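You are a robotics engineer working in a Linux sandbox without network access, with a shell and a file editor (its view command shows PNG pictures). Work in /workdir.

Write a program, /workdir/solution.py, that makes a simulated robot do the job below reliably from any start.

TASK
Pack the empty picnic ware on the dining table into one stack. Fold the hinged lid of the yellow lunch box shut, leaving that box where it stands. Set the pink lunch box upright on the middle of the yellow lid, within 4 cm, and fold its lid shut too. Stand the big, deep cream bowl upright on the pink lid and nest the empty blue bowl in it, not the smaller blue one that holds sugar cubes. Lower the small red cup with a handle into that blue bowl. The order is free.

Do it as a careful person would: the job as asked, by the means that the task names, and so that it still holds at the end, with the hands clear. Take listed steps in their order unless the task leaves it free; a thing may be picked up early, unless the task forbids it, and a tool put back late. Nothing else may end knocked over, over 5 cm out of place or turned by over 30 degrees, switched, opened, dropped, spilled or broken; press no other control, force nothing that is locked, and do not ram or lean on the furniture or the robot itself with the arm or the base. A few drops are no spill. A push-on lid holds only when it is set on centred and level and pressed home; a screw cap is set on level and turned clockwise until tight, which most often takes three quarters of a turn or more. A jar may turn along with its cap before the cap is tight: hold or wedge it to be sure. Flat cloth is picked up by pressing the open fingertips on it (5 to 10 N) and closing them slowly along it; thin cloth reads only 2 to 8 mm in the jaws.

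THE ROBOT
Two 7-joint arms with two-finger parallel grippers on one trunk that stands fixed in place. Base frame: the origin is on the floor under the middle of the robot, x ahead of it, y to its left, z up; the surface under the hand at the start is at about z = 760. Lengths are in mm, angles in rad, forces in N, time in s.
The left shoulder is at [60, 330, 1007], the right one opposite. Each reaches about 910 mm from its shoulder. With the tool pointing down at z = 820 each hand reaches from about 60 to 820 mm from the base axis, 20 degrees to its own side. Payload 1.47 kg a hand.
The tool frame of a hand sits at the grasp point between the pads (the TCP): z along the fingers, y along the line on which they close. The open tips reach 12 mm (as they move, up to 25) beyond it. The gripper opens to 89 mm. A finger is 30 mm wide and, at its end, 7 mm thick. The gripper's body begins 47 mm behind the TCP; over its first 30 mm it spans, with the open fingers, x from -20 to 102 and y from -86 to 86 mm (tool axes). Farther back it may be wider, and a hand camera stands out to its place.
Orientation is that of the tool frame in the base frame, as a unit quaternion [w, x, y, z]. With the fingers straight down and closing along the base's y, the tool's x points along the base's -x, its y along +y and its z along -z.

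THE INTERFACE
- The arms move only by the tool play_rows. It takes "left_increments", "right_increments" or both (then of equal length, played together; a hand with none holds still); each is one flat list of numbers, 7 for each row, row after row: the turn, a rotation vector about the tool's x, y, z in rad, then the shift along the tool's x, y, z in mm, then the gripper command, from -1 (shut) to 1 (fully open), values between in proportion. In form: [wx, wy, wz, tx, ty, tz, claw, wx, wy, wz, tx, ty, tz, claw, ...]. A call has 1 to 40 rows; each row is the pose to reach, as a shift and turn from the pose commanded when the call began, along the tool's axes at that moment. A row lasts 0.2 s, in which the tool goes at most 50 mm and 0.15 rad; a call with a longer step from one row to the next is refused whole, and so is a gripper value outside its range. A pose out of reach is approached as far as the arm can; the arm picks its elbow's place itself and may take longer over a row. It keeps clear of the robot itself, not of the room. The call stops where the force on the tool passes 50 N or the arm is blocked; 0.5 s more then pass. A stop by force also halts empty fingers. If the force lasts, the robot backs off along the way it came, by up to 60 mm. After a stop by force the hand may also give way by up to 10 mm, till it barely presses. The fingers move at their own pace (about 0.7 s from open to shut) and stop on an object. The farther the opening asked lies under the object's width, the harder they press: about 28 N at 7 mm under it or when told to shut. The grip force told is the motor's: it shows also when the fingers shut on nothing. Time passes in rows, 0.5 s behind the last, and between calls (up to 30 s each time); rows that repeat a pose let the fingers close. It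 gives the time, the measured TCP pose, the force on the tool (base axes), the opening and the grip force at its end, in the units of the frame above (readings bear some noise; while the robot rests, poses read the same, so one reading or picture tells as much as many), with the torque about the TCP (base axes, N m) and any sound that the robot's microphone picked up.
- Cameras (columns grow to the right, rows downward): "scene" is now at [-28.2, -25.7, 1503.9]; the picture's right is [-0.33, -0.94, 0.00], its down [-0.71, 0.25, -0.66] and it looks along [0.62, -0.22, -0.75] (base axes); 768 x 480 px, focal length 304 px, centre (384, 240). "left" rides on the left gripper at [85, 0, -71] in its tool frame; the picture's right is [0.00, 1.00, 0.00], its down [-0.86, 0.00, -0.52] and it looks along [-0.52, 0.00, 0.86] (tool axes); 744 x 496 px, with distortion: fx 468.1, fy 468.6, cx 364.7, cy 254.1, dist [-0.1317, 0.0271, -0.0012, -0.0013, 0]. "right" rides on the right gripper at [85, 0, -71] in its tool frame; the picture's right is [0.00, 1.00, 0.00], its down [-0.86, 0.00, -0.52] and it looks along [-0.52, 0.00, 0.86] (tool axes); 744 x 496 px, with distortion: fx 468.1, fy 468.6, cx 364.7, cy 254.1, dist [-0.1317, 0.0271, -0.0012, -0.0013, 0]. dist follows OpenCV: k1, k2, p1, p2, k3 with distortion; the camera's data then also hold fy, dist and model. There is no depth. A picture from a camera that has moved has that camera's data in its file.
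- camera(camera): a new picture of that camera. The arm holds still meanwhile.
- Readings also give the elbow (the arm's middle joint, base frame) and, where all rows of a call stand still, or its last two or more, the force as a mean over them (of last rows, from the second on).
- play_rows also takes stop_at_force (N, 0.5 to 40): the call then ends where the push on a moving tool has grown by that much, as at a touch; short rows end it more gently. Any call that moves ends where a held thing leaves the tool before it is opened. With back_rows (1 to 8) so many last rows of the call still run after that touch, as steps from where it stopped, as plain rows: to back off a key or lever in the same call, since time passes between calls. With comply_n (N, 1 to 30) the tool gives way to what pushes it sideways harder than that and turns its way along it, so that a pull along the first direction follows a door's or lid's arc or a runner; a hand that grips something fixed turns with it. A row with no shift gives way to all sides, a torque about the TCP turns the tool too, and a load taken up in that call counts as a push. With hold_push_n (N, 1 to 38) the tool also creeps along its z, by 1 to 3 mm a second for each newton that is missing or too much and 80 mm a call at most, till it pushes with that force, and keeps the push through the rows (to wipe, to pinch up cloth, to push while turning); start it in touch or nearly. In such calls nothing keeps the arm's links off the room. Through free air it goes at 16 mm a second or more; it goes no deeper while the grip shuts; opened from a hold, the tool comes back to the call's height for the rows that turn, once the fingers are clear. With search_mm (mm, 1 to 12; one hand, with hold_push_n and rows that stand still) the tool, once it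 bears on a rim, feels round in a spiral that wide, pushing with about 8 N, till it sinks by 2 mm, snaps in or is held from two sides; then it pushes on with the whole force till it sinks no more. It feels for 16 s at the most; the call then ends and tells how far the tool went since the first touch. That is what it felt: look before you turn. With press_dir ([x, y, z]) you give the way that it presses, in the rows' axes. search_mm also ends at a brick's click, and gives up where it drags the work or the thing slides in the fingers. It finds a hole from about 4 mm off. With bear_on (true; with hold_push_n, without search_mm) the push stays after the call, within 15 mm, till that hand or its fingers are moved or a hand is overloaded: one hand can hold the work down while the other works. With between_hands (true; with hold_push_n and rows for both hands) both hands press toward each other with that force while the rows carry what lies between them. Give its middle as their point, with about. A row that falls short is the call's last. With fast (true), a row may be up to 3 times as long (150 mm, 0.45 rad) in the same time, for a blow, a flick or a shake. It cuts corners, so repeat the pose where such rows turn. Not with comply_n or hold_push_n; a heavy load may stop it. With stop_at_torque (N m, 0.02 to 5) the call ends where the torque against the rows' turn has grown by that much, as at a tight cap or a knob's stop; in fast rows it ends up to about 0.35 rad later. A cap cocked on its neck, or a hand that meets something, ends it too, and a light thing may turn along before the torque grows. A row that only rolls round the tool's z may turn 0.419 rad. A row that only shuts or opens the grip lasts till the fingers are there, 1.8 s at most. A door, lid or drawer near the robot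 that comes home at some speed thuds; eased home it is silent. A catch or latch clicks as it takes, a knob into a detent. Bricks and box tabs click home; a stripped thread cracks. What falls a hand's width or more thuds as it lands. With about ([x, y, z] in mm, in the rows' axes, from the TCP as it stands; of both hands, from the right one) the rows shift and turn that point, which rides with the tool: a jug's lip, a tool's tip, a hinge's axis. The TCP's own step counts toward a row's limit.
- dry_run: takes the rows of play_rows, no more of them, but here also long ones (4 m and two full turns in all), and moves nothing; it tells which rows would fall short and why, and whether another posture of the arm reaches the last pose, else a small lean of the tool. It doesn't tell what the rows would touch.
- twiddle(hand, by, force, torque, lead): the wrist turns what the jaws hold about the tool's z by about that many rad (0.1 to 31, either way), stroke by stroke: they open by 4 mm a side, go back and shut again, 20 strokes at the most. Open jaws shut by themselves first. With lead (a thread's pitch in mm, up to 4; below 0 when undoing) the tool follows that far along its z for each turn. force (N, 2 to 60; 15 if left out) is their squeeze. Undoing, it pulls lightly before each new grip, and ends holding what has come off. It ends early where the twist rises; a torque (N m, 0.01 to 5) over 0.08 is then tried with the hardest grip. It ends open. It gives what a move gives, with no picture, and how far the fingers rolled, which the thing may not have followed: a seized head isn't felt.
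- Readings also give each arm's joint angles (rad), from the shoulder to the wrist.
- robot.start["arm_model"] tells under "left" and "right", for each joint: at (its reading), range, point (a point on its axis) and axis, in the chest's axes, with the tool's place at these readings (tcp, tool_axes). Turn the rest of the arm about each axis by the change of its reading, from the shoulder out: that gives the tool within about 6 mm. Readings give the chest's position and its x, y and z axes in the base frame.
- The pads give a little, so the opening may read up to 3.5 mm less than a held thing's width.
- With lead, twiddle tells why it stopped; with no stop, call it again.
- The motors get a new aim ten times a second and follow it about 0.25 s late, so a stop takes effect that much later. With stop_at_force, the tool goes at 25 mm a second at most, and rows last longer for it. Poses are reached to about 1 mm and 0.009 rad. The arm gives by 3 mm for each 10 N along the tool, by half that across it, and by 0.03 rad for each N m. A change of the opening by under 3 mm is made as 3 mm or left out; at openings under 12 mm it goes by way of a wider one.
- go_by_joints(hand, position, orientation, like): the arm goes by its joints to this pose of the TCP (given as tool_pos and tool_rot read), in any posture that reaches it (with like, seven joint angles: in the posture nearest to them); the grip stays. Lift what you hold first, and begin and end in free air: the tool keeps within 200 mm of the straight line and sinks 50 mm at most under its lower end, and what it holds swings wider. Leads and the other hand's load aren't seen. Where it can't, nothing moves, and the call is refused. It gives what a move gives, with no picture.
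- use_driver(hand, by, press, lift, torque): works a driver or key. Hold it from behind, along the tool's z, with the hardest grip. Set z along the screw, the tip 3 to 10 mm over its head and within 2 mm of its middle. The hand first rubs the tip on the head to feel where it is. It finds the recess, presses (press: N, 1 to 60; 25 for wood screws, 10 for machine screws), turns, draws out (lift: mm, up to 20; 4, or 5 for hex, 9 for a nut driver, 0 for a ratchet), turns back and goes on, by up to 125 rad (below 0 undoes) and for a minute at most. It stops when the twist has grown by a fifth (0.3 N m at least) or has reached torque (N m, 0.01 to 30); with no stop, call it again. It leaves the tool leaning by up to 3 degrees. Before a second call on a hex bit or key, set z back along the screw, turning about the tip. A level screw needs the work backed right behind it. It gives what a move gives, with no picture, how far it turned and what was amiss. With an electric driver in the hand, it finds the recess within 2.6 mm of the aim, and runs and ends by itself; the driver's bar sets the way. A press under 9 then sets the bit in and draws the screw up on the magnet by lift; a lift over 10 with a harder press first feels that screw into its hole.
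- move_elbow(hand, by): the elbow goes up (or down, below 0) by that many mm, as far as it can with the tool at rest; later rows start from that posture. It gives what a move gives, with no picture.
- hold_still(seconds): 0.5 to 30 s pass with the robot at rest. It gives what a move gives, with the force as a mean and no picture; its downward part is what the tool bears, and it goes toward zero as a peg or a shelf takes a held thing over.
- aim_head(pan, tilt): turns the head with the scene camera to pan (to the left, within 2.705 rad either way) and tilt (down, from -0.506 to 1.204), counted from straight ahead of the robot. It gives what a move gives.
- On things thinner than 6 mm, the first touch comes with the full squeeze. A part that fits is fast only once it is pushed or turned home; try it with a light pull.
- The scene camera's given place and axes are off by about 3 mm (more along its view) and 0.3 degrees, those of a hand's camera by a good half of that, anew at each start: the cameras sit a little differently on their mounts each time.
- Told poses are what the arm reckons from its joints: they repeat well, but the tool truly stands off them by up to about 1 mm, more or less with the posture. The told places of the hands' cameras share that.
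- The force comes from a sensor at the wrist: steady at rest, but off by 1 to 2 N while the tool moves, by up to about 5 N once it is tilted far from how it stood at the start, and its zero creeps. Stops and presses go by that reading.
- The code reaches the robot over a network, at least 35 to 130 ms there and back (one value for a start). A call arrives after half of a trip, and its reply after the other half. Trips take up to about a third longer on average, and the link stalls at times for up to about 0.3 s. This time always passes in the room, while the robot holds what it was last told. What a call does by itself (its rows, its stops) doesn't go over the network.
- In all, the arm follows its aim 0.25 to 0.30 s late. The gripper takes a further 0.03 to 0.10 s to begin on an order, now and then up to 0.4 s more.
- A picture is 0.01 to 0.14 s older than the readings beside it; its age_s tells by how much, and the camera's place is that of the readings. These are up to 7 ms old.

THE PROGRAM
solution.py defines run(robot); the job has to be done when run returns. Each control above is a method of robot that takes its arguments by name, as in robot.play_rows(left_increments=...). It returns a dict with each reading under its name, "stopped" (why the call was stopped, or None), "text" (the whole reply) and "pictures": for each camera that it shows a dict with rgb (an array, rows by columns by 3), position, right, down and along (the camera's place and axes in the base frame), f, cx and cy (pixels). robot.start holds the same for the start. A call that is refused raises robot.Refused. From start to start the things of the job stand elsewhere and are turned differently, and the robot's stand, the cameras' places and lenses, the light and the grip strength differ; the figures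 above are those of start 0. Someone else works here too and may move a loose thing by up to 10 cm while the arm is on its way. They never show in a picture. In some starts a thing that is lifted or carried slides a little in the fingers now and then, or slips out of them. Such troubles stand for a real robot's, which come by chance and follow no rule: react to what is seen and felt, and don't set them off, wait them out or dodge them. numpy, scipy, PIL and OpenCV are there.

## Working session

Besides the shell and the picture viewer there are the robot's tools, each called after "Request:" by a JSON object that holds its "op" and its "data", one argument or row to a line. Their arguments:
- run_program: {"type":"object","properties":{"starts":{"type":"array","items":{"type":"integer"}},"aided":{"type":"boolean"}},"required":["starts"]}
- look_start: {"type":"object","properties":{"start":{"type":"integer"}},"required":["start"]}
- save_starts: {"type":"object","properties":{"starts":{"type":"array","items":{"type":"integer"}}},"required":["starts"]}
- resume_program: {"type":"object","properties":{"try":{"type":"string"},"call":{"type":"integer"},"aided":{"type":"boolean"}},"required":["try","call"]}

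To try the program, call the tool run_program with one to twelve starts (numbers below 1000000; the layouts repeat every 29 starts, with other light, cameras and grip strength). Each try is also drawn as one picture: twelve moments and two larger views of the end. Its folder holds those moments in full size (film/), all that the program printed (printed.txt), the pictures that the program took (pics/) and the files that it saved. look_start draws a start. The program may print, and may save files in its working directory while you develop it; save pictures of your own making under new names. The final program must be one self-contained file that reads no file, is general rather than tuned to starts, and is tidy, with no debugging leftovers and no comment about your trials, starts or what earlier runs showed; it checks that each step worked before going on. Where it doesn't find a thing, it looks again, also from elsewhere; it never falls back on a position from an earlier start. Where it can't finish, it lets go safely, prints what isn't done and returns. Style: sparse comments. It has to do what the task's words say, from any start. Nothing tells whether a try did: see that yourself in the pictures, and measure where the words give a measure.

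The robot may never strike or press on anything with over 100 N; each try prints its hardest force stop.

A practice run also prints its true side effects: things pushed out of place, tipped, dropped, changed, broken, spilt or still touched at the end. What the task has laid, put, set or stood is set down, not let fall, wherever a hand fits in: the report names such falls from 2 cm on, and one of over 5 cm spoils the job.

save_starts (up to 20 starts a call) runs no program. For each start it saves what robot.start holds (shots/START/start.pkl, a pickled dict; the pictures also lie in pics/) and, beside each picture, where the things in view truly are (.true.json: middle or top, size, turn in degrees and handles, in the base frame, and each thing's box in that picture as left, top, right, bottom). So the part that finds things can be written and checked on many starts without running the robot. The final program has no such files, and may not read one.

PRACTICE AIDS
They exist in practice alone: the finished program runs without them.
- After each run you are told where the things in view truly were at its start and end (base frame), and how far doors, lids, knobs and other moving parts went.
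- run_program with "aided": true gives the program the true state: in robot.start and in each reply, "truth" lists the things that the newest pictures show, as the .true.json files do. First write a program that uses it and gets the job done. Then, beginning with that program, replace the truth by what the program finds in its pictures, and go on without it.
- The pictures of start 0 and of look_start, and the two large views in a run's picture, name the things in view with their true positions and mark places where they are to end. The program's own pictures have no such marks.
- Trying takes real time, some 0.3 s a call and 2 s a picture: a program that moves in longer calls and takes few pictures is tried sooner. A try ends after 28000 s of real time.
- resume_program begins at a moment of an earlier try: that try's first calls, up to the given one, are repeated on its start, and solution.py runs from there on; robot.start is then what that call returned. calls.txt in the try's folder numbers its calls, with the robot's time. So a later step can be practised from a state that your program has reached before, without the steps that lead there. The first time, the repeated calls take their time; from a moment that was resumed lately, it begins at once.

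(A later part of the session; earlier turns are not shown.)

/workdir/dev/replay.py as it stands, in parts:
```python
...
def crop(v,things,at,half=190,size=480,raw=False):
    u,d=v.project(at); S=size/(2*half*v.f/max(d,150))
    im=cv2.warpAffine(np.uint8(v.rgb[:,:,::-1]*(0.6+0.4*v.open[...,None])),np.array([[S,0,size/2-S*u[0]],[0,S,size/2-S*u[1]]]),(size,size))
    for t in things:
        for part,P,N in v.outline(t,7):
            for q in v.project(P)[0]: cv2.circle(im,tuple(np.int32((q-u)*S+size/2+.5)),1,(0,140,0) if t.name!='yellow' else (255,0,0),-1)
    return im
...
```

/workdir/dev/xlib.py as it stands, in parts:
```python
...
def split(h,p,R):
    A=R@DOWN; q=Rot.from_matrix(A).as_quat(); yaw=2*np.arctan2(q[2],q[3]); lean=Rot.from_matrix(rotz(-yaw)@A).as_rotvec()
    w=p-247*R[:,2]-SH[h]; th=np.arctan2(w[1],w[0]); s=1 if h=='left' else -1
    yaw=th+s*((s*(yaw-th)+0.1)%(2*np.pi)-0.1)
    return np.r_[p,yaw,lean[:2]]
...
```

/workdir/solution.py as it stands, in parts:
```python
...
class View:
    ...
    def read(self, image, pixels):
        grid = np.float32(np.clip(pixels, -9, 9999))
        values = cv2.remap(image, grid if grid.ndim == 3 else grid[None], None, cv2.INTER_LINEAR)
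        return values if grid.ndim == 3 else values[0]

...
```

```bash
cd /workdir && cut -c1-190 runs/038_start100/log.txt | grep -v "yellow\|pink\|cream\|blue" | head -50; cp dev/final_v6.py solution.py; md5sum solution.py
```

```text
 see #3 cup[583 299 787] t180 y-48 m83 T[583 305 788] t180 y-48
   #4 t264 l n17 [570 313 904] F[-0.2, 0.1, -0.3] g76.0  
   #5 t268 l n13 [571 313 806] F[-0.1, -0.2, 0.4] g76.0  
   #6 t269 l n1 [571 313 807] F[-0.4, 0.1, 0.3] g51.1  
   #7 t272 l n7 [570 313 856] F[-0.1, 0.0, -0.8] g51.1  
   #8 t278 l n27 [741 329 856] F[-0.2, -0.3, -1.3] g51.1  
   #9 t280 l n9 [740 330 807] F[0.4, 0.0, 0.6] g51.1  
   #10 t281 l n1 [740 330 807] F[-0.1, -0.1, 0.3] g76.4  
   #11 t284 l n11 [740 330 916] F[0.2, -0.2, 0.3] g76.4  
REPLACED
   #13 t292 l n30 [311 502 1191] F[0.0, -0.1, 1.1] g76.4  
 see #16 cup[731 335 787] t180 y132 m86 T[730 341 788] t180 y133
PLAN cup left at [739 307 795] z [ 0.18  0.56 -0.81] x [-0.25 -0.77 -0.59] cost 37.5 to [439 188 805] z [ 0.07 -0.76 -0.65] cost 11.4
   #17 t306 l n39 [720 245 885] F[0.0, -1.6, -2.6] g72.5  
 near #18 cup[731 341 787] t180 y134 m91 T[730 341 788] t180 y133 
   #19 t308 l n5 [732 288 831] F[0.0, -1.7, -2.7] g72.5  
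 near #20 cup[731 342 787] t180 y134 m81 T[730 341 788] t180 y133 
   #21 t309 l n1 [734 291 829] F[0.0, -1.2, -2.8] g72.5  
   #22 t312 l n9 [741 315 796] F[0.0, -1.5, -2.9] g72.5 stop=4.0 
   #23 t313 l n1 [742 314 796] F[0.1, -1.2, -2.9] g53.0  
   #24 t316 l n5 [741 314 829] F[-0.4, -1.3, 0.7] g47.2   +3.0s rel[24 -3 23] t180 SLID
 held #26 cup[732 341 821] t180 y134 m81 T[733 334 788] t180 y122 UNSEEN
   #27 t318 l n8 [741 314 829] F[0.1, -1.7, -2.2] g47.2 stop=4.0 stopped in row 2 (left hand): TOUCH +4.8s rel[24 -3 23] t180 SLID
   #28 t320 l n1 [741 315 830] F[0.0, -1.5, -2.7] g69.4  
   #29 t322 l n7 [735 290 861] F[0.3, -1.3, -3.1] g69.4  
   #30 t323 l n3 [727 266 897] F[0.1, -1.0, -2.9] g69.4  
   #31 t332 l n39 [308 500 1189] F[-0.3, -0.4, 0.8] g69.4  
 see #34 cup[734 328 787] t180 y120 m85 T[733 334 788] t180 y122
PLAN cup left at [736 299 795] z [ 0.29  0.51 -0.81] x [-0.4  -0.7  -0.59] cost 22.3 to [439 188 805] z [ 0.07 -0.76 -0.65] cost 11.4
   #35 t346 l n40 [685 236 908] F[0.0, -1.4, -3.1] g72.9  
   #36 t348 l n1 [704 244 885] F[0.3, -1.4, -2.9] g72.9  
 near #37 cup[734 334 787] t180 y122 m90 T[733 334 788] t180 y122 
   #38 t349 l n5 [726 281 832] F[0.2, -1.9, -2.6] g72.9  
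 near #39 cup[734 334 787] t180 y123 m80 T[733 334 788] t180 y122 
   #40 t350 l n1 [727 284 829] F[0.2, -1.6, -2.7] g72.9  
   #41 t353 l n9 [738 306 795] F[0.2, -1.7, -2.1] g72.9 stop=4.0 
   #42 t354 l n1 [738 306 796] F[0.1, -1.8, -2.6] g53.0  
   #43 t356 l n5 [737 306 827] F[0.1, -2.0, -3.5] g53.0   +1.7s rel[1 -0 0] t180
 held #45 cup[734 335 819] t178 y123 m92 T[733 333 820] t180 y121 
   #46 t361 l n18 [524 223 896] F[-0.2, 0.5, 0.2] g53.0   +6.4s rel[-0 -1 -0] t124
 held #48 cup[506 228 874] t125 y164 m78 T[506 228 876] t124 y168 
   #49 t363 l n5 [479 204 916] F[-0.5, 0.8, 0.7] g53.0   +8.4s rel[-0 -1 0] t111
 held #51 cup[460 202 895] t112 y176 m88 T[460 203 895] t111 y-178 
   #52 t366 l n9 [438 190 844] F[-1.0, 0.1, 1.0] g53.0   +11.2s rel[0 -0 -0] t94
 held #54 cup[421 179 824] t95 y-169 m84 T[420 179 824] t94 y-163 
   #55 t367 l n1 [438 188 843] F[-1.1, 0.2, 1.1] g53.0   +12.4s rel[-0 -1 0] t94
   #56 t370 l n17 [438 188 802] F[-0.9, 0.1, 0.8] g53.0 stop=3.5 stopped in row 13 (left hand): TOUCH +15.6s rel[0 -0 1] t92
   #57 t371 l n1 [438 189 802] F[-1.0, 0.0, 1.8] g69.4  
   #58 t373 l n7 [434 219 828] F[-0.9, 0.1, 1.7] g69.4  
   #59 t374 l n3 [430 253 856] F[-1.1, -0.3, 1.7] g69.4  
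bfcde1f57ed5f59e474632a29a509e09  solution.py
```

View /workdir/runs/038_start100/film.png

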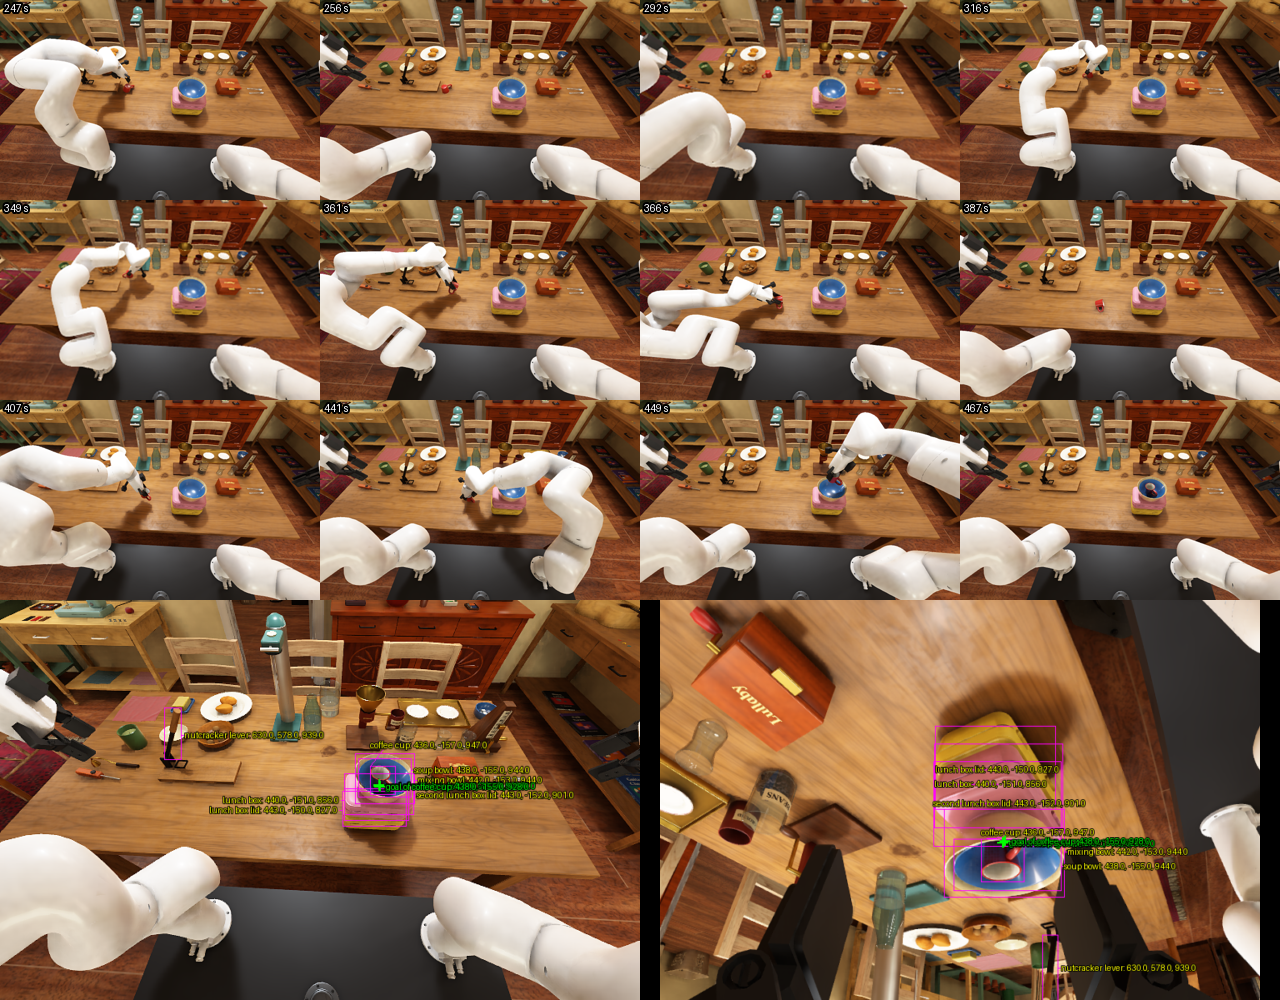

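Request:
{"op": "run_program", "data": {
  "starts": [40,41,42,43,44,45,52,53,54,55,56,57]
}}

```text
start 40: the program ran to its end; ended at 236 s after 141 calls; force stops 0; side effects: none; picture: runs/039_start40/film.png
truly, at the start (base frame, mm): lunch box lid middle [278.0, -100.0, 870.0], turned to 105.0 degrees (shut 0.0, open 105.0); lunch box middle [324.0, 167.0, 781.0], turned 114.0 degrees; second lunch box lid middle [222.0, 122.0, 870.0], turned to 105.0 degrees (shut 0.0, open 105.0); mixing bowl middle [599.0, -224.0, 795.0], turned 13.0 degrees; soup bowl middle [642.0, 115.0, 791.0], turned 34.0 degrees; coffee cup middle [680.0, 308.0, 788.0], turned -55.0 degrees; lunch box middle [390.0, -100.0, 781.0], turned 90.0 degrees
truly, at the end (base frame, mm): lunch box lid middle [393.0, -99.0, 827.0], turned to -0.0 degrees (shut 0.0, open 105.0); lunch box middle [391.0, -100.0, 856.0], turned 90.0 degrees; second lunch box lid middle [394.0, -100.0, 901.0], turned to -0.0 degrees (shut 0.0, open 105.0); mixing bowl middle [393.0, -101.0, 944.0], turned 50.0 degrees; soup bowl middle [391.0, -100.0, 944.0], turned -7.0 degrees; coffee cup middle [389.0, -105.0, 947.0], turned -120.0 degrees; nutcracker lever middle [580.0, 629.0, 939.0], turned to 0.0 degrees (shut 0.0, open 60.0); music box lid middle [568.0, -430.0, 840.0], turned to -0.0 degrees (shut 0.0, open 100.0)
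truly, parts that move: lunch box lid turns from 0 (shut) to 105 (open) degrees: 105 at the start, -0 to 105 on the way, -0 at the end; second lunch box lid turns from 0 (shut) to 105 (open) degrees: 105 at the start, -0 to 105 on the way, -0 at the end; nutcracker lever turns from 0 (shut) to 60 (open) degrees: 0 at the start, 0 to 0 on the way, 0 at the end; music box lid turns from 0 (shut) to 100 (open) degrees: -0 at the start, -0 to -0 on the way, -0 at the end; coffee mill crank turns from 0 (shut) to 360 (open) degrees: 0 at the start, 0 to 0 on the way, 0 at the end; music box crank turns from 0 (shut) to 360 (open) degrees: 0 at the start, 0 to 0 on the way, 0 at the end; soda stand head slides from 0 (shut) to 150 (open) mm: 0 at the start, 0 to 0 on the way, 0 at the end; soda siphon stand gas button slides from 0 (shut) to 6 (open) mm: -0 at the start, -0 to -0 on the way, -0 at the end
Done.

start 41: the program ran to its end; ended at 254 s after 140 calls; force stops 0; side effects: none; picture: runs/039_start41/film.png
truly, at the start (base frame, mm): lunch box lid middle [278.0, -200.0, 870.0], turned to 105.0 degrees (shut 0.0, open 105.0); lunch box middle [345.0, 127.0, 781.0], turned 154.0 degrees; second lunch box lid middle [296.0, 26.0, 870.0], turned to 105.0 degrees (shut 0.0, open 105.0); mixing bowl middle [578.0, -210.0, 795.0], turned 83.0 degrees; soup bowl middle [636.0, 19.0, 791.0], turned -48.0 degrees; coffee cup middle [676.0, 200.0, 788.0], turned 121.0 degrees; lunch box middle [390.0, -200.0, 781.0], turned 90.0 degrees
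truly, at the end (base frame, mm): lunch box lid middle [393.0, -200.0, 827.0], turned to -0.0 degrees (shut 0.0, open 105.0); lunch box middle [389.0, -197.0, 856.0], turned 90.0 degrees; second lunch box lid middle [391.0, -197.0, 901.0], turned to -0.0 degrees (shut 0.0, open 105.0); mixing bowl middle [386.0, -198.0, 944.0], turned 122.0 degrees; soup bowl middle [385.0, -199.0, 944.0], turned -22.0 degrees; coffee cup middle [379.0, -196.0, 947.0], turned 142.0 degrees; nutcracker lever middle [580.0, 529.0, 939.0], turned to 0.0 degrees (shut 0.0, open 60.0); music box lid middle [568.0, -530.0, 840.0], turned to -0.0 degrees (shut 0.0, open 100.0)
truly, parts that move: lunch box lid turns from 0 (shut) to 105 (open) degrees: 105 at the start, -0 to 105 on the way, -0 at the end; second lunch box lid turns from 0 (shut) to 105 (open) degrees: 105 at the start, -0 to 105 on the way, -0 at the end; nutcracker lever turns from 0 (shut) to 60 (open) degrees: 0 at the start, 0 to 0 on the way, 0 at the end; music box lid turns from 0 (shut) to 100 (open) degrees: -0 at the start, -0 to -0 on the way, -0 at the end; coffee mill crank turns from 0 (shut) to 360 (open) degrees: 0 at the start, 0 to 0 on the way, 0 at the end; music box crank turns from 0 (shut) to 360 (open) degrees: 0 at the start, 0 to 0 on the way, 0 at the end; soda stand head slides from 0 (shut) to 150 (open) mm: 0 at the start, 0 to 0 on the way, 0 at the end; soda siphon stand gas button slides from 0 (shut) to 6 (open) mm: -0 at the start, -0 to -0 on the way, -0 at the end
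Done.

start 42: the program ran to its end; ended at 239 s after 144 calls; force stops 0; side effects: none; picture: runs/039_start42/film.png
truly, at the start (base frame, mm): lunch box lid middle [328.0, -150.0, 870.0], turned to 105.0 degrees (shut 0.0, open 105.0); lunch box middle [447.0, 245.0, 781.0], turned -108.0 degrees; second lunch box lid middle [554.0, 211.0, 870.0], turned to 105.0 degrees (shut 0.0, open 105.0); mixing bowl middle [643.0, -124.0, 795.0], turned 0.0 degrees; soup bowl middle [675.0, 102.0, 791.0], turned -179.0 degrees; coffee cup middle [652.0, 307.0, 788.0], turned -26.0 degrees; lunch box middle [440.0, -150.0, 781.0], turned 90.0 degrees
truly, at the end (base frame, mm): lunch box lid middle [443.0, -150.0, 827.0], turned to -0.0 degrees (shut 0.0, open 105.0); lunch box middle [439.0, -148.0, 856.0], turned 90.0 degrees; second lunch box lid middle [442.0, -148.0, 901.0], turned to -0.0 degrees (shut 0.0, open 105.0); mixing bowl middle [439.0, -149.0, 944.0], turned -21.0 degrees; soup bowl middle [435.0, -151.0, 944.0], turned -175.0 degrees; coffee cup middle [440.0, -156.0, 947.0], turned -40.0 degrees; nutcracker lever middle [630.0, 578.0, 939.0], turned to 0.0 degrees (shut 0.0, open 60.0)
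truly, parts that move: lunch box lid turns from 0 (shut) to 105 (open) degrees: 105 at the start, -0 to 105 on the way, -0 at the end; second lunch box lid turns from 0 (shut) to 105 (open) degrees: 105 at the start, -0 to 105 on the way, -0 at the end; nutcracker lever turns from 0 (shut) to 60 (open) degrees: 0 at the start, 0 to 0 on the way, 0 at the end; music box lid turns from 0 (shut) to 100 (open) degrees: -0 at the start, -0 to -0 on the way, -0 at the end; coffee mill crank turns from 0 (shut) to 360 (open) degrees: 0 at the start, 0 to 0 on the way, 0 at the end; music box crank turns from 0 (shut) to 360 (open) degrees: 0 at the start, 0 to 0 on the way, 0 at the end; soda stand head slides from 0 (shut) to 150 (open) mm: 0 at the start, 0 to 0 on the way, 0 at the end
Done.

start 43: the program ran to its end; ended at 243 s after 142 calls; force stops 0; side effects: none; picture: runs/039_start43/film.png
truly, at the start (base frame, mm): lunch box lid middle [378.0, -150.0, 870.0], turned to 105.0 degrees (shut 0.0, open 105.0); lunch box middle [445.0, 264.0, 781.0], turned -154.0 degrees; second lunch box lid middle [494.0, 164.0, 870.0], turned to 105.0 degrees (shut 0.0, open 105.0); mixing bowl middle [670.0, -182.0, 795.0], turned 92.0 degrees; soup bowl middle [681.0, 6.0, 791.0], turned 82.0 degrees; coffee cup middle [769.0, 196.0, 788.0], turned 167.0 degrees
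truly, at the end (base frame, mm): lunch box lid middle [493.0, -150.0, 827.0], turned to -0.0 degrees (shut 0.0, open 105.0); lunch box middle [492.0, -148.0, 856.0], turned 89.0 degrees; second lunch box lid middle [494.0, -148.0, 901.0], turned to -0.0 degrees (shut 0.0, open 105.0); mixing bowl middle [493.0, -149.0, 944.0], turned 73.0 degrees; soup bowl middle [490.0, -148.0, 944.0], turned 99.0 degrees; coffee cup middle [485.0, -143.0, 947.0], turned 140.0 degrees
truly, parts that move: lunch box lid turns from 0 (shut) to 105 (open) degrees: 105 at the start, -0 to 105 on the way, -0 at the end; second lunch box lid turns from 0 (shut) to 105 (open) degrees: 105 at the start, -0 to 105 on the way, -0 at the end; music box lid turns from 0 (shut) to 100 (open) degrees: -0 at the start, -0 to -0 on the way, -0 at the end; coffee mill crank turns from 0 (shut) to 360 (open) degrees: 0 at the start, 0 to 0 on the way, 0 at the end; music box crank turns from 0 (shut) to 360 (open) degrees: 0 at the start, 0 to 0 on the way, 0 at the end; soda stand head slides from 0 (shut) to 150 (open) mm: 0 at the start, 0 to 0 on the way, 0 at the end; nutcracker lever turns from 0 (shut) to 60 (open) degrees: 0 at the start, 0 to 0 on the way, 0 at the end
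Done.

start 44: the program ran to its end; ended at 249 s after 145 calls; force stops 0; side effects: none; picture: runs/039_start44/film.png
truly, at the start (base frame, mm): lunch box lid middle [278.0, -150.0, 870.0], turned to 105.0 degrees (shut 0.0, open 105.0); lunch box middle [323.0, 320.0, 781.0], turned -59.0 degrees; second lunch box lid middle [418.0, 378.0, 870.0], turned to 105.0 degrees (shut 0.0, open 105.0); mixing bowl middle [577.0, -252.0, 795.0], turned 179.0 degrees; soup bowl middle [590.0, 11.0, 791.0], turned 102.0 degrees; coffee cup middle [605.0, 234.0, 788.0], turned -136.0 degrees; lunch box middle [390.0, -150.0, 781.0], turned 90.0 degrees
truly, at the end (base frame, mm): lunch box lid middle [393.0, -150.0, 827.0], turned to -0.0 degrees (shut 0.0, open 105.0); lunch box middle [392.0, -151.0, 856.0], turned 89.0 degrees; second lunch box lid middle [394.0, -151.0, 901.0], turned to -0.0 degrees (shut 0.0, open 105.0); mixing bowl middle [393.0, -154.0, 944.0], turned -160.0 degrees; soup bowl middle [388.0, -155.0, 944.0], turned 124.0 degrees; coffee cup middle [380.0, -154.0, 947.0], turned 179.0 degrees; nutcracker lever middle [580.0, 578.0, 939.0], turned to 0.0 degrees (shut 0.0, open 60.0); music box lid middle [568.0, -480.0, 840.0], turned to -0.0 degrees (shut 0.0, open 100.0)
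truly, parts that move: lunch box lid turns from 0 (shut) to 105 (open) degrees: 105 at the start, -0 to 105 on the way, -0 at the end; second lunch box lid turns from 0 (shut) to 105 (open) degrees: 105 at the start, -0 to 105 on the way, -0 at the end; nutcracker lever turns from 0 (shut) to 60 (open) degrees: 0 at the start, 0 to 0 on the way, 0 at the end; music box lid turns from 0 (shut) to 100 (open) degrees: -0 at the start, -0 to -0 on the way, -0 at the end; coffee mill crank turns from 0 (shut) to 360 (open) degrees: 0 at the start, 0 to 0 on the way, 0 at the end; music box crank turns from 0 (shut) to 360 (open) degrees: 0 at the start, 0 to 0 on the way, 0 at the end; soda stand head slides from 0 (shut) to 150 (open) mm: 0 at the start, 0 to 0 on the way, 0 at the end; metronome weight slides from 0 (shut) to 90 (open) mm: 45 at the start, 45 to 45 on the way, 45 at the end
Done.

start 45: the program ran to its end; ended at 261 s after 148 calls; force stops 0; side effects: none; picture: runs/039_start45/film.png
truly, at the start (base frame, mm): lunch box lid middle [278.0, -150.0, 870.0], turned to 105.0 degrees (shut 0.0, open 105.0); lunch box middle [362.0, 136.0, 781.0], turned -160.0 degrees; second lunch box lid middle [400.0, 31.0, 870.0], turned to 105.0 degrees (shut 0.0, open 105.0); mixing bowl middle [587.0, -258.0, 795.0], turned -113.0 degrees; soup bowl middle [582.0, 38.0, 791.0], turned -176.0 degrees; coffee cup middle [675.0, 254.0, 788.0], turned -151.0 degrees; lunch box middle [390.0, -150.0, 781.0], turned 90.0 degrees
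truly, at the end (base frame, mm): lunch box lid middle [392.0, -150.0, 827.0], turned to -0.0 degrees (shut 0.0, open 105.0); lunch box middle [388.0, -146.0, 856.0], turned 90.0 degrees; second lunch box lid middle [391.0, -146.0, 901.0], turned to -0.0 degrees (shut 0.0, open 105.0); mixing bowl middle [388.0, -147.0, 944.0], turned -71.0 degrees; soup bowl middle [386.0, -149.0, 944.0], turned -148.0 degrees; coffee cup middle [376.0, -149.0, 947.0], turned 180.0 degrees; nutcracker lever middle [580.0, 579.0, 939.0], turned to 0.0 degrees (shut 0.0, open 60.0); music box lid middle [568.0, -480.0, 840.0], turned to -0.0 degrees (shut 0.0, open 100.0)
truly, parts that move: lunch box lid turns from 0 (shut) to 105 (open) degrees: 105 at the start, -0 to 105 on the way, -0 at the end; second lunch box lid turns from 0 (shut) to 105 (open) degrees: 105 at the start, -0 to 105 on the way, -0 at the end; music box lid turns from 0 (shut) to 100 (open) degrees: -0 at the start, -0 to -0 on the way, -0 at the end; nutcracker lever turns from 0 (shut) to 60 (open) degrees: 0 at the start, 0 to 0 on the way, 0 at the end; coffee mill crank turns from 0 (shut) to 360 (open) degrees: 0 at the start, 0 to 0 on the way, 0 at the end; music box crank turns from 0 (shut) to 360 (open) degrees: 0 at the start, 0 to 0 on the way, 0 at the end; soda stand head slides from 0 (shut) to 150 (open) mm: 0 at the start, 0 to 0 on the way, 0 at the end
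Done.

start 52: the program ran to its end; ended at 240 s after 141 calls; force stops 0; side effects: none; picture: runs/039_start52/film.png
truly, at the start (base frame, mm): lunch box lid middle [278.0, -150.0, 870.0], turned to 105.0 degrees (shut 0.0, open 105.0); lunch box middle [344.0, 98.0, 781.0], turned 88.0 degrees; second lunch box lid middle [232.0, 102.0, 870.0], turned to 105.0 degrees (shut 0.0, open 105.0); mixing bowl middle [572.0, -199.0, 795.0], turned -5.0 degrees; soup bowl middle [575.0, 59.0, 791.0], turned 32.0 degrees; coffee cup middle [795.0, 373.0, 788.0], turned 15.0 degrees
truly, at the end (base frame, mm): lunch box lid middle [393.0, -150.0, 827.0], turned to -0.0 degrees (shut 0.0, open 105.0); lunch box middle [389.0, -151.0, 856.0], turned 90.0 degrees; second lunch box lid middle [392.0, -151.0, 901.0], turned to -0.0 degrees (shut 0.0, open 105.0); mixing bowl middle [385.0, -155.0, 944.0], turned 15.0 degrees; soup bowl middle [383.0, -158.0, 944.0], turned 60.0 degrees; coffee cup middle [390.0, -163.0, 947.0], turned -39.0 degrees; nutcracker lever middle [580.0, 578.0, 939.0], turned to 0.0 degrees (shut 0.0, open 60.0); music box lid middle [568.0, -480.0, 840.0], turned to -0.0 degrees (shut 0.0, open 100.0)
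truly, parts that move: lunch box lid turns from 0 (shut) to 105 (open) degrees: 105 at the start, -0 to 105 on the way, -0 at the end; second lunch box lid turns from 0 (shut) to 105 (open) degrees: 105 at the start, -0 to 105 on the way, -0 at the end; nutcracker lever turns from 0 (shut) to 60 (open) degrees: 0 at the start, 0 to 0 on the way, 0 at the end; music box lid turns from 0 (shut) to 100 (open) degrees: -0 at the start, -0 to -0 on the way, -0 at the end; coffee mill crank turns from 0 (shut) to 360 (open) degrees: 0 at the start, 0 to 0 on the way, 0 at the end; music box crank turns from 0 (shut) to 360 (open) degrees: 0 at the start, 0 to 0 on the way, 0 at the end; soda stand head slides from 0 (shut) to 150 (open) mm: 0 at the start, 0 to 0 on the way, 0 at the end
Done.

start 53: the program ran to its end; ended at 236 s after 141 calls; force stops 0; side effects: none; picture: runs/039_start53/film.png
truly, at the start (base frame, mm): lunch box lid middle [328.0, -150.0, 870.0], turned to 105.0 degrees (shut 0.0, open 105.0); lunch box middle [326.0, 102.0, 781.0], turned 77.0 degrees; second lunch box lid middle [217.0, 128.0, 870.0], turned to 105.0 degrees (shut 0.0, open 105.0); mixing bowl middle [641.0, -230.0, 795.0], turned -121.0 degrees; soup bowl middle [646.0, 100.0, 791.0], turned -55.0 degrees; coffee cup middle [772.0, 353.0, 788.0], turned 7.0 degrees; lunch box middle [440.0, -150.0, 781.0], turned 90.0 degrees
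truly, at the end (base frame, mm): lunch box lid middle [443.0, -150.0, 827.0], turned to -0.0 degrees (shut 0.0, open 105.0); lunch box middle [443.0, -152.0, 856.0], turned 90.0 degrees; second lunch box lid middle [445.0, -152.0, 901.0], turned to -0.0 degrees (shut 0.0, open 105.0); mixing bowl middle [440.0, -159.0, 944.0], turned -121.0 degrees; soup bowl middle [437.0, -161.0, 944.0], turned -47.0 degrees; coffee cup middle [443.0, -165.0, 947.0], turned -40.0 degrees; nutcracker lever middle [630.0, 578.0, 939.0], turned to 0.0 degrees (shut 0.0, open 60.0)
truly, parts that move: lunch box lid turns from 0 (shut) to 105 (open) degrees: 105 at the start, -0 to 105 on the way, -0 at the end; second lunch box lid turns from 0 (shut) to 105 (open) degrees: 105 at the start, -0 to 105 on the way, -0 at the end; nutcracker lever turns from 0 (shut) to 60 (open) degrees: 0 at the start, 0 to 0 on the way, 0 at the end; music box lid turns from 0 (shut) to 100 (open) degrees: -0 at the start, -0 to -0 on the way, -0 at the end; coffee mill crank turns from 0 (shut) to 360 (open) degrees: 0 at the start, 0 to 0 on the way, 0 at the end; music box crank turns from 0 (shut) to 360 (open) degrees: 0 at the start, 0 to 0 on the way, 0 at the end; soda stand head slides from 0 (shut) to 150 (open) mm: 0 at the start, 0 to 0 on the way, 0 at the end; soda siphon stand gas button slides from 0 (shut) to 6 (open) mm: -0 at the start, -0 to -0 on the way, -0 at the end
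Done.

start 54: the program ran to its end; ended at 240 s after 140 calls; force stops 0; side effects: none; picture: runs/039_start54/film.png
truly, at the start (base frame, mm): lunch box lid middle [278.0, -150.0, 870.0], turned to 105.0 degrees (shut 0.0, open 105.0); lunch box middle [298.0, 217.0, 781.0], turned 73.0 degrees; second lunch box lid middle [191.0, 249.0, 870.0], turned to 105.0 degrees (shut 0.0, open 105.0); mixing bowl middle [578.0, -244.0, 795.0], turned -163.0 degrees; soup bowl middle [628.0, 80.0, 791.0], turned -23.0 degrees; coffee cup middle [472.0, 331.0, 788.0], turned 169.0 degrees; lunch box middle [390.0, -150.0, 781.0], turned 90.0 degrees
truly, at the end (base frame, mm): lunch box lid middle [393.0, -150.0, 827.0], turned to -0.0 degrees (shut 0.0, open 105.0); lunch box middle [390.0, -149.0, 856.0], turned 90.0 degrees; second lunch box lid middle [392.0, -149.0, 901.0], turned to -0.0 degrees (shut 0.0, open 105.0); mixing bowl middle [387.0, -150.0, 944.0], turned -123.0 degrees; soup bowl middle [382.0, -152.0, 944.0], turned -20.0 degrees; coffee cup middle [374.0, -150.0, 947.0], turned 161.0 degrees; nutcracker lever middle [580.0, 578.0, 939.0], turned to 0.0 degrees (shut 0.0, open 60.0); music box lid middle [568.0, -480.0, 840.0], turned to -0.0 degrees (shut 0.0, open 100.0)
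truly, parts that move: lunch box lid turns from 0 (shut) to 105 (open) degrees: 105 at the start, -0 to 105 on the way, -0 at the end; second lunch box lid turns from 0 (shut) to 105 (open) degrees: 105 at the start, -0 to 105 on the way, -0 at the end; nutcracker lever turns from 0 (shut) to 60 (open) degrees: 0 at the start, 0 to 0 on the way, 0 at the end; music box lid turns from 0 (shut) to 100 (open) degrees: -0 at the start, -0 to -0 on the way, -0 at the end; coffee mill crank turns from 0 (shut) to 360 (open) degrees: 0 at the start, 0 to 0 on the way, 0 at the end; music box crank turns from 0 (shut) to 360 (open) degrees: 0 at the start, 0 to 0 on the way, 0 at the end; soda stand head slides from 0 (shut) to 150 (open) mm: 0 at the start, 0 to 0 on the way, 0 at the end; soda siphon stand gas button slides from 0 (shut) to 6 (open) mm: -0 at the start, -0 to -0 on the way, -0 at the end
Done.

start 55: the program ran to its end; ended at 245 s after 141 calls; force stops 0; side effects: none; picture: runs/039_start55/film.png
truly, at the start (base frame, mm): lunch box lid middle [328.0, -200.0, 870.0], turned to 105.0 degrees (shut 0.0, open 105.0); lunch box middle [399.0, 95.0, 781.0], turned 85.0 degrees; second lunch box lid middle [288.0, 105.0, 870.0], turned to 105.0 degrees (shut 0.0, open 105.0); mixing bowl middle [658.0, -209.0, 795.0], turned -7.0 degrees; soup bowl middle [711.0, 37.0, 791.0], turned -1.0 degrees; coffee cup middle [698.0, 183.0, 788.0], turned 40.0 degrees
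truly, at the end (base frame, mm): lunch box lid middle [443.0, -200.0, 827.0], turned to -0.0 degrees (shut 0.0, open 105.0); lunch box middle [441.0, -198.0, 856.0], turned 91.0 degrees; second lunch box lid middle [444.0, -198.0, 901.0], turned to -0.0 degrees (shut 0.0, open 105.0); mixing bowl middle [441.0, -195.0, 944.0], turned 33.0 degrees; soup bowl middle [440.0, -196.0, 944.0], turned 3.0 degrees; coffee cup middle [446.0, -202.0, 947.0], turned -40.0 degrees; nutcracker lever middle [630.0, 529.0, 939.0], turned to 0.0 degrees (shut 0.0, open 60.0)
truly, parts that move: lunch box lid turns from 0 (shut) to 105 (open) degrees: 105 at the start, -0 to 105 on the way, -0 at the end; second lunch box lid turns from 0 (shut) to 105 (open) degrees: 105 at the start, -0 to 105 on the way, -0 at the end; nutcracker lever turns from 0 (shut) to 60 (open) degrees: 0 at the start, 0 to 0 on the way, 0 at the end; music box lid turns from 0 (shut) to 100 (open) degrees: -0 at the start, -0 to -0 on the way, -0 at the end; coffee mill crank turns from 0 (shut) to 360 (open) degrees: 0 at the start, 0 to 0 on the way, 0 at the end; soda stand head slides from 0 (shut) to 150 (open) mm: 0 at the start, 0 to 0 on the way, 0 at the end; music box crank turns from 0 (shut) to 360 (open) degrees: 0 at the start, 0 to 0 on the way, 0 at the end
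Done.

start 56: the program ran to its end; ended at 246 s after 143 calls; force stops 0; side effects: none; picture: runs/039_start56/film.png
truly, at the start (base frame, mm): lunch box lid middle [328.0, -150.0, 870.0], turned to 105.0 degrees (shut 0.0, open 105.0); lunch box middle [338.0, 142.0, 781.0], turned -140.0 degrees; second lunch box lid middle [410.0, 56.0, 870.0], turned to 105.0 degrees (shut 0.0, open 105.0); mixing bowl middle [655.0, -150.0, 795.0], turned 77.0 degrees; soup bowl middle [653.0, 65.0, 791.0], turned 74.0 degrees; coffee cup middle [602.0, 261.0, 788.0], turned 24.0 degrees; lunch box middle [440.0, -150.0, 781.0], turned 90.0 degrees
truly, at the end (base frame, mm): lunch box lid middle [443.0, -150.0, 827.0], turned to -0.0 degrees (shut 0.0, open 105.0); lunch box middle [439.0, -147.0, 856.0], turned 90.0 degrees; second lunch box lid middle [442.0, -147.0, 901.0], turned to -0.0 degrees (shut 0.0, open 105.0); mixing bowl middle [438.0, -149.0, 944.0], turned 54.0 degrees; soup bowl middle [437.0, -150.0, 944.0], turned 98.0 degrees; coffee cup middle [443.0, -153.0, 947.0], turned -19.0 degrees; nutcracker lever middle [630.0, 579.0, 939.0], turned to 0.0 degrees (shut 0.0, open 60.0)
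truly, parts that move: lunch box lid turns from 0 (shut) to 105 (open) degrees: 105 at the start, -0 to 105 on the way, -0 at the end; second lunch box lid turns from 0 (shut) to 105 (open) degrees: 105 at the start, -0 to 105 on the way, -0 at the end; nutcracker lever turns from 0 (shut) to 60 (open) degrees: 0 at the start, 0 to 0 on the way, 0 at the end; music box lid turns from 0 (shut) to 100 (open) degrees: -0 at the start, -0 to -0 on the way, -0 at the end; coffee mill crank turns from 0 (shut) to 360 (open) degrees: 0 at the start, 0 to 0 on the way, 0 at the end; music box crank turns from 0 (shut) to 360 (open) degrees: 0 at the start, 0 to 0 on the way, 0 at the end; soda stand head slides from 0 (shut) to 150 (open) mm: 0 at the start, 0 to 0 on the way, 0 at the end; soda siphon stand gas button slides from 0 (shut) to 6 (open) mm: -0 at the start, -0 to -0 on the way, -0 at the end
Done.

start 57: the program ran to its end; ended at 342 s after 192 calls; force stops 0; side effects: none; picture: runs/039_start57/film.png
truly, at the start (base frame, mm): lunch box lid middle [328.0, -200.0, 870.0], turned to 105.0 degrees (shut 0.0, open 105.0); lunch box middle [378.0, 258.0, 781.0], turned -14.0 degrees; second lunch box lid middle [404.0, 367.0, 870.0], turned to 105.0 degrees (shut 0.0, open 105.0); mixing bowl middle [628.0, -291.0, 795.0], turned 79.0 degrees; soup bowl middle [638.0, 14.0, 791.0], turned 129.0 degrees; coffee cup middle [833.0, 283.0, 788.0], turned 179.0 degrees
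truly, at the end (base frame, mm): lunch box lid middle [443.0, -200.0, 827.0], turned to -0.0 degrees (shut 0.0, open 105.0); lunch box middle [443.0, -196.0, 856.0], turned 90.0 degrees; second lunch box lid middle [445.0, -196.0, 901.0], turned to -0.0 degrees (shut 0.0, open 105.0); mixing bowl middle [444.0, -197.0, 944.0], turned 101.0 degrees; soup bowl middle [440.0, -196.0, 944.0], turned 130.0 degrees; coffee cup middle [450.0, -193.0, 947.0], turned 18.0 degrees; nutcracker lever middle [630.0, 528.0, 939.0], turned to 0.0 degrees (shut 0.0, open 60.0)
truly, parts that move: lunch box lid turns from 0 (shut) to 105 (open) degrees: 105 at the start, -0 to 105 on the way, -0 at the end; second lunch box lid turns from 0 (shut) to 105 (open) degrees: 105 at the start, -0 to 105 on the way, -0 at the end; nutcracker lever turns from 0 (shut) to 60 (open) degrees: 0 at the start, 0 to 0 on the way, 0 at the end; music box lid turns from 0 (shut) to 100 (open) degrees: -0 at the start, -0 to -0 on the way, -0 at the end; coffee mill crank turns from 0 (shut) to 360 (open) degrees: 0 at the start, 0 to 0 on the way, 0 at the end; music box crank turns from 0 (shut) to 360 (open) degrees: 0 at the start, 0 to 0 on the way, 0 at the end; soda stand head slides from 0 (shut) to 150 (open) mm: 0 at the start, 0 to 0 on the way, 0 at the end; soda siphon stand gas button slides from 0 (shut) to 6 (open) mm: -0 at the start, -0 to -0 on the way, -0 at the end
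lower the cup into the blue bowl: cup slipped out
Done.
```

```bash
cd /workdir && python3 - <<'E'
import glob,hashlib
from PIL import Image, ImageDraw
ds=sorted(glob.glob('runs/035_*')+glob.glob('runs/036_*')+glob.glob('runs/039_*'))
S=200
im=Image.new('RGB',(9*S,4*S))
for k,d in enumerate(ds):
    f=sorted(glob.glob(d+'/pics/*_scene.png'))[-1]
    a=Image.open(f).crop((405,130,555,280)).resize((S,S),Image.LANCZOS); ImageDraw.Draw(a).text((3,3),d.split('_')[1],fill='lime')
    im.paste(a,((k%9)*S,(k//9)*S))
im.save('view/ends36.png')
print(len(ds),{hashlib.md5(open(d+'/solution.py','rb').read()).hexdigest() for d in ds})
E
md5sum solution.py; grep -c . solution.py; grep -v "^Done" runs/03[569]_*/printed.txt; grep -n "#" solution.py | grep -v "# -----"; grep -n "print(\|open(\|truth\|pickle\|import " solution.py
```

```text
36 {'bfcde1f57ed5f59e474632a29a509e09'}
bfcde1f57ed5f59e474632a29a509e09  solution.py
1153
runs/035_start107/printed.txt:set the pink box on the yellow one: pink slipped out
runs/035_start110/printed.txt:set the pink box on the yellow one: pink slipped out
runs/035_start117/printed.txt:set the pink box on the yellow one: pink slipped out
runs/036_start126/printed.txt:set the pink box on the yellow one: pink slipped out
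runs/036_start126/printed.txt:lower the cup into the blue bowl: cup slid in the fingers
runs/036_start128/printed.txt:stand the cream bowl on the pink lid: cream slid in the fingers
runs/039_start57/printed.txt:lower the cup into the blue bowl: cup slipped out
104:# A box's x points from its hinge to its catch; the cup's x points to its handle.
110:CUP_LEAN = rad(17)  # propped on its handle
111:CUP_LYING = [rot(rad(81) * Y) @ rot(side * rad(70) * Z) for side in (-1, 1)]  # on its side, mouth toward x
269:    found["lining"] = np.maximum(found["white"], 0.65 * (1 - found["red"]))  # it takes on the colour around it
384:                keep &= (points - thing.at) @ thing.T[:3, 2] > 44  # from above, the glaze mirrors its ground
416:# How far a fit may stray from its guess: shift x, y, z, turn x, y, z, and the lid.
631:            spin = quaternion if quaternion @ spin > 0 else -quaternion  # turns beyond pi don't wrap
1072:    # Looking
1143:    # Moving about
1162:    # Lids
1190:    # Carrying
1348:    # The whole
2:from contextlib import suppress
3:from copy import copy
4:from dataclasses import dataclass, replace
5:from functools import lru_cache
6:from itertools import product
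8:import cv2
9:import numpy as np
10:from scipy.spatial import ConvexHull
11:from scipy.spatial.transform import Rotation
1391:                print(f"{words}: {trouble}")
1399:        print(trouble)
1401:    print("Not done: " + "; ".join(left) if left else "Done.")
```

View /workdir/view/ends36.png

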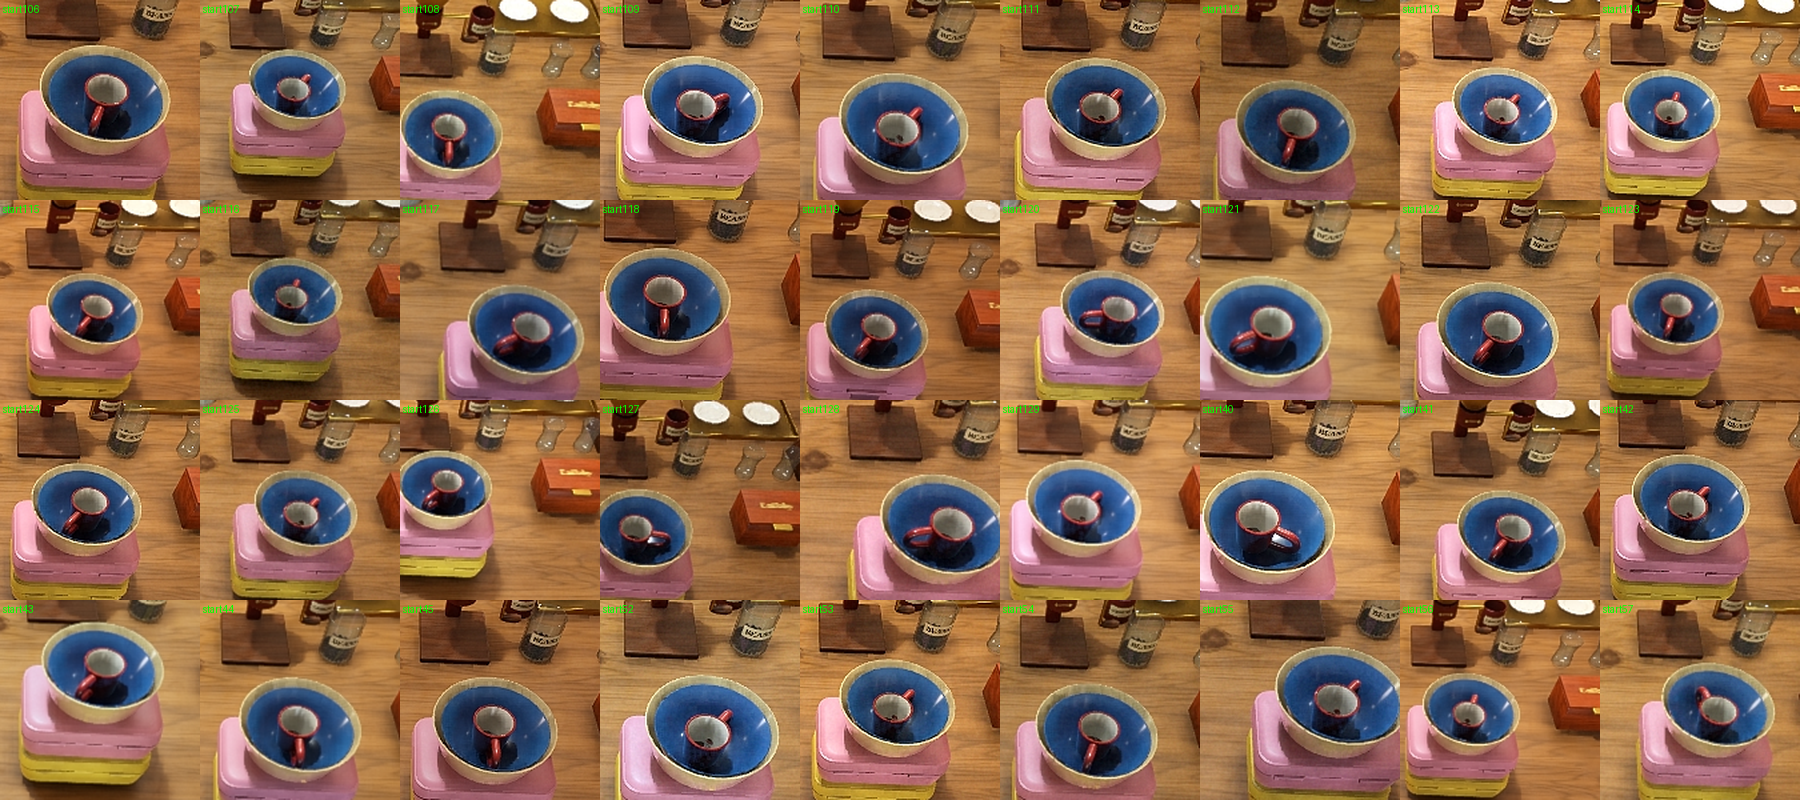

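View /workdir/runs/039_start57/film.png

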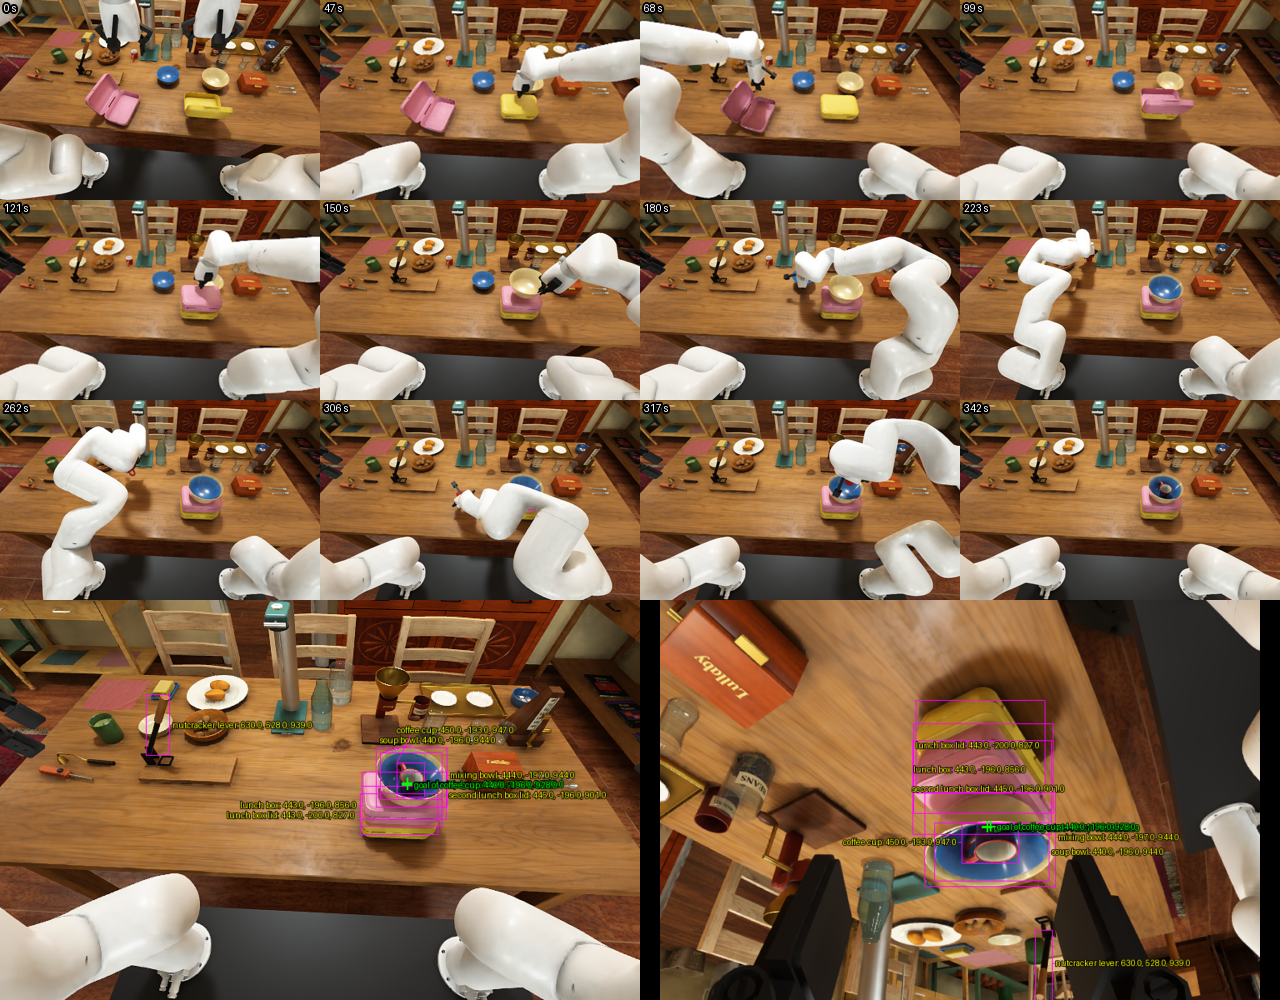

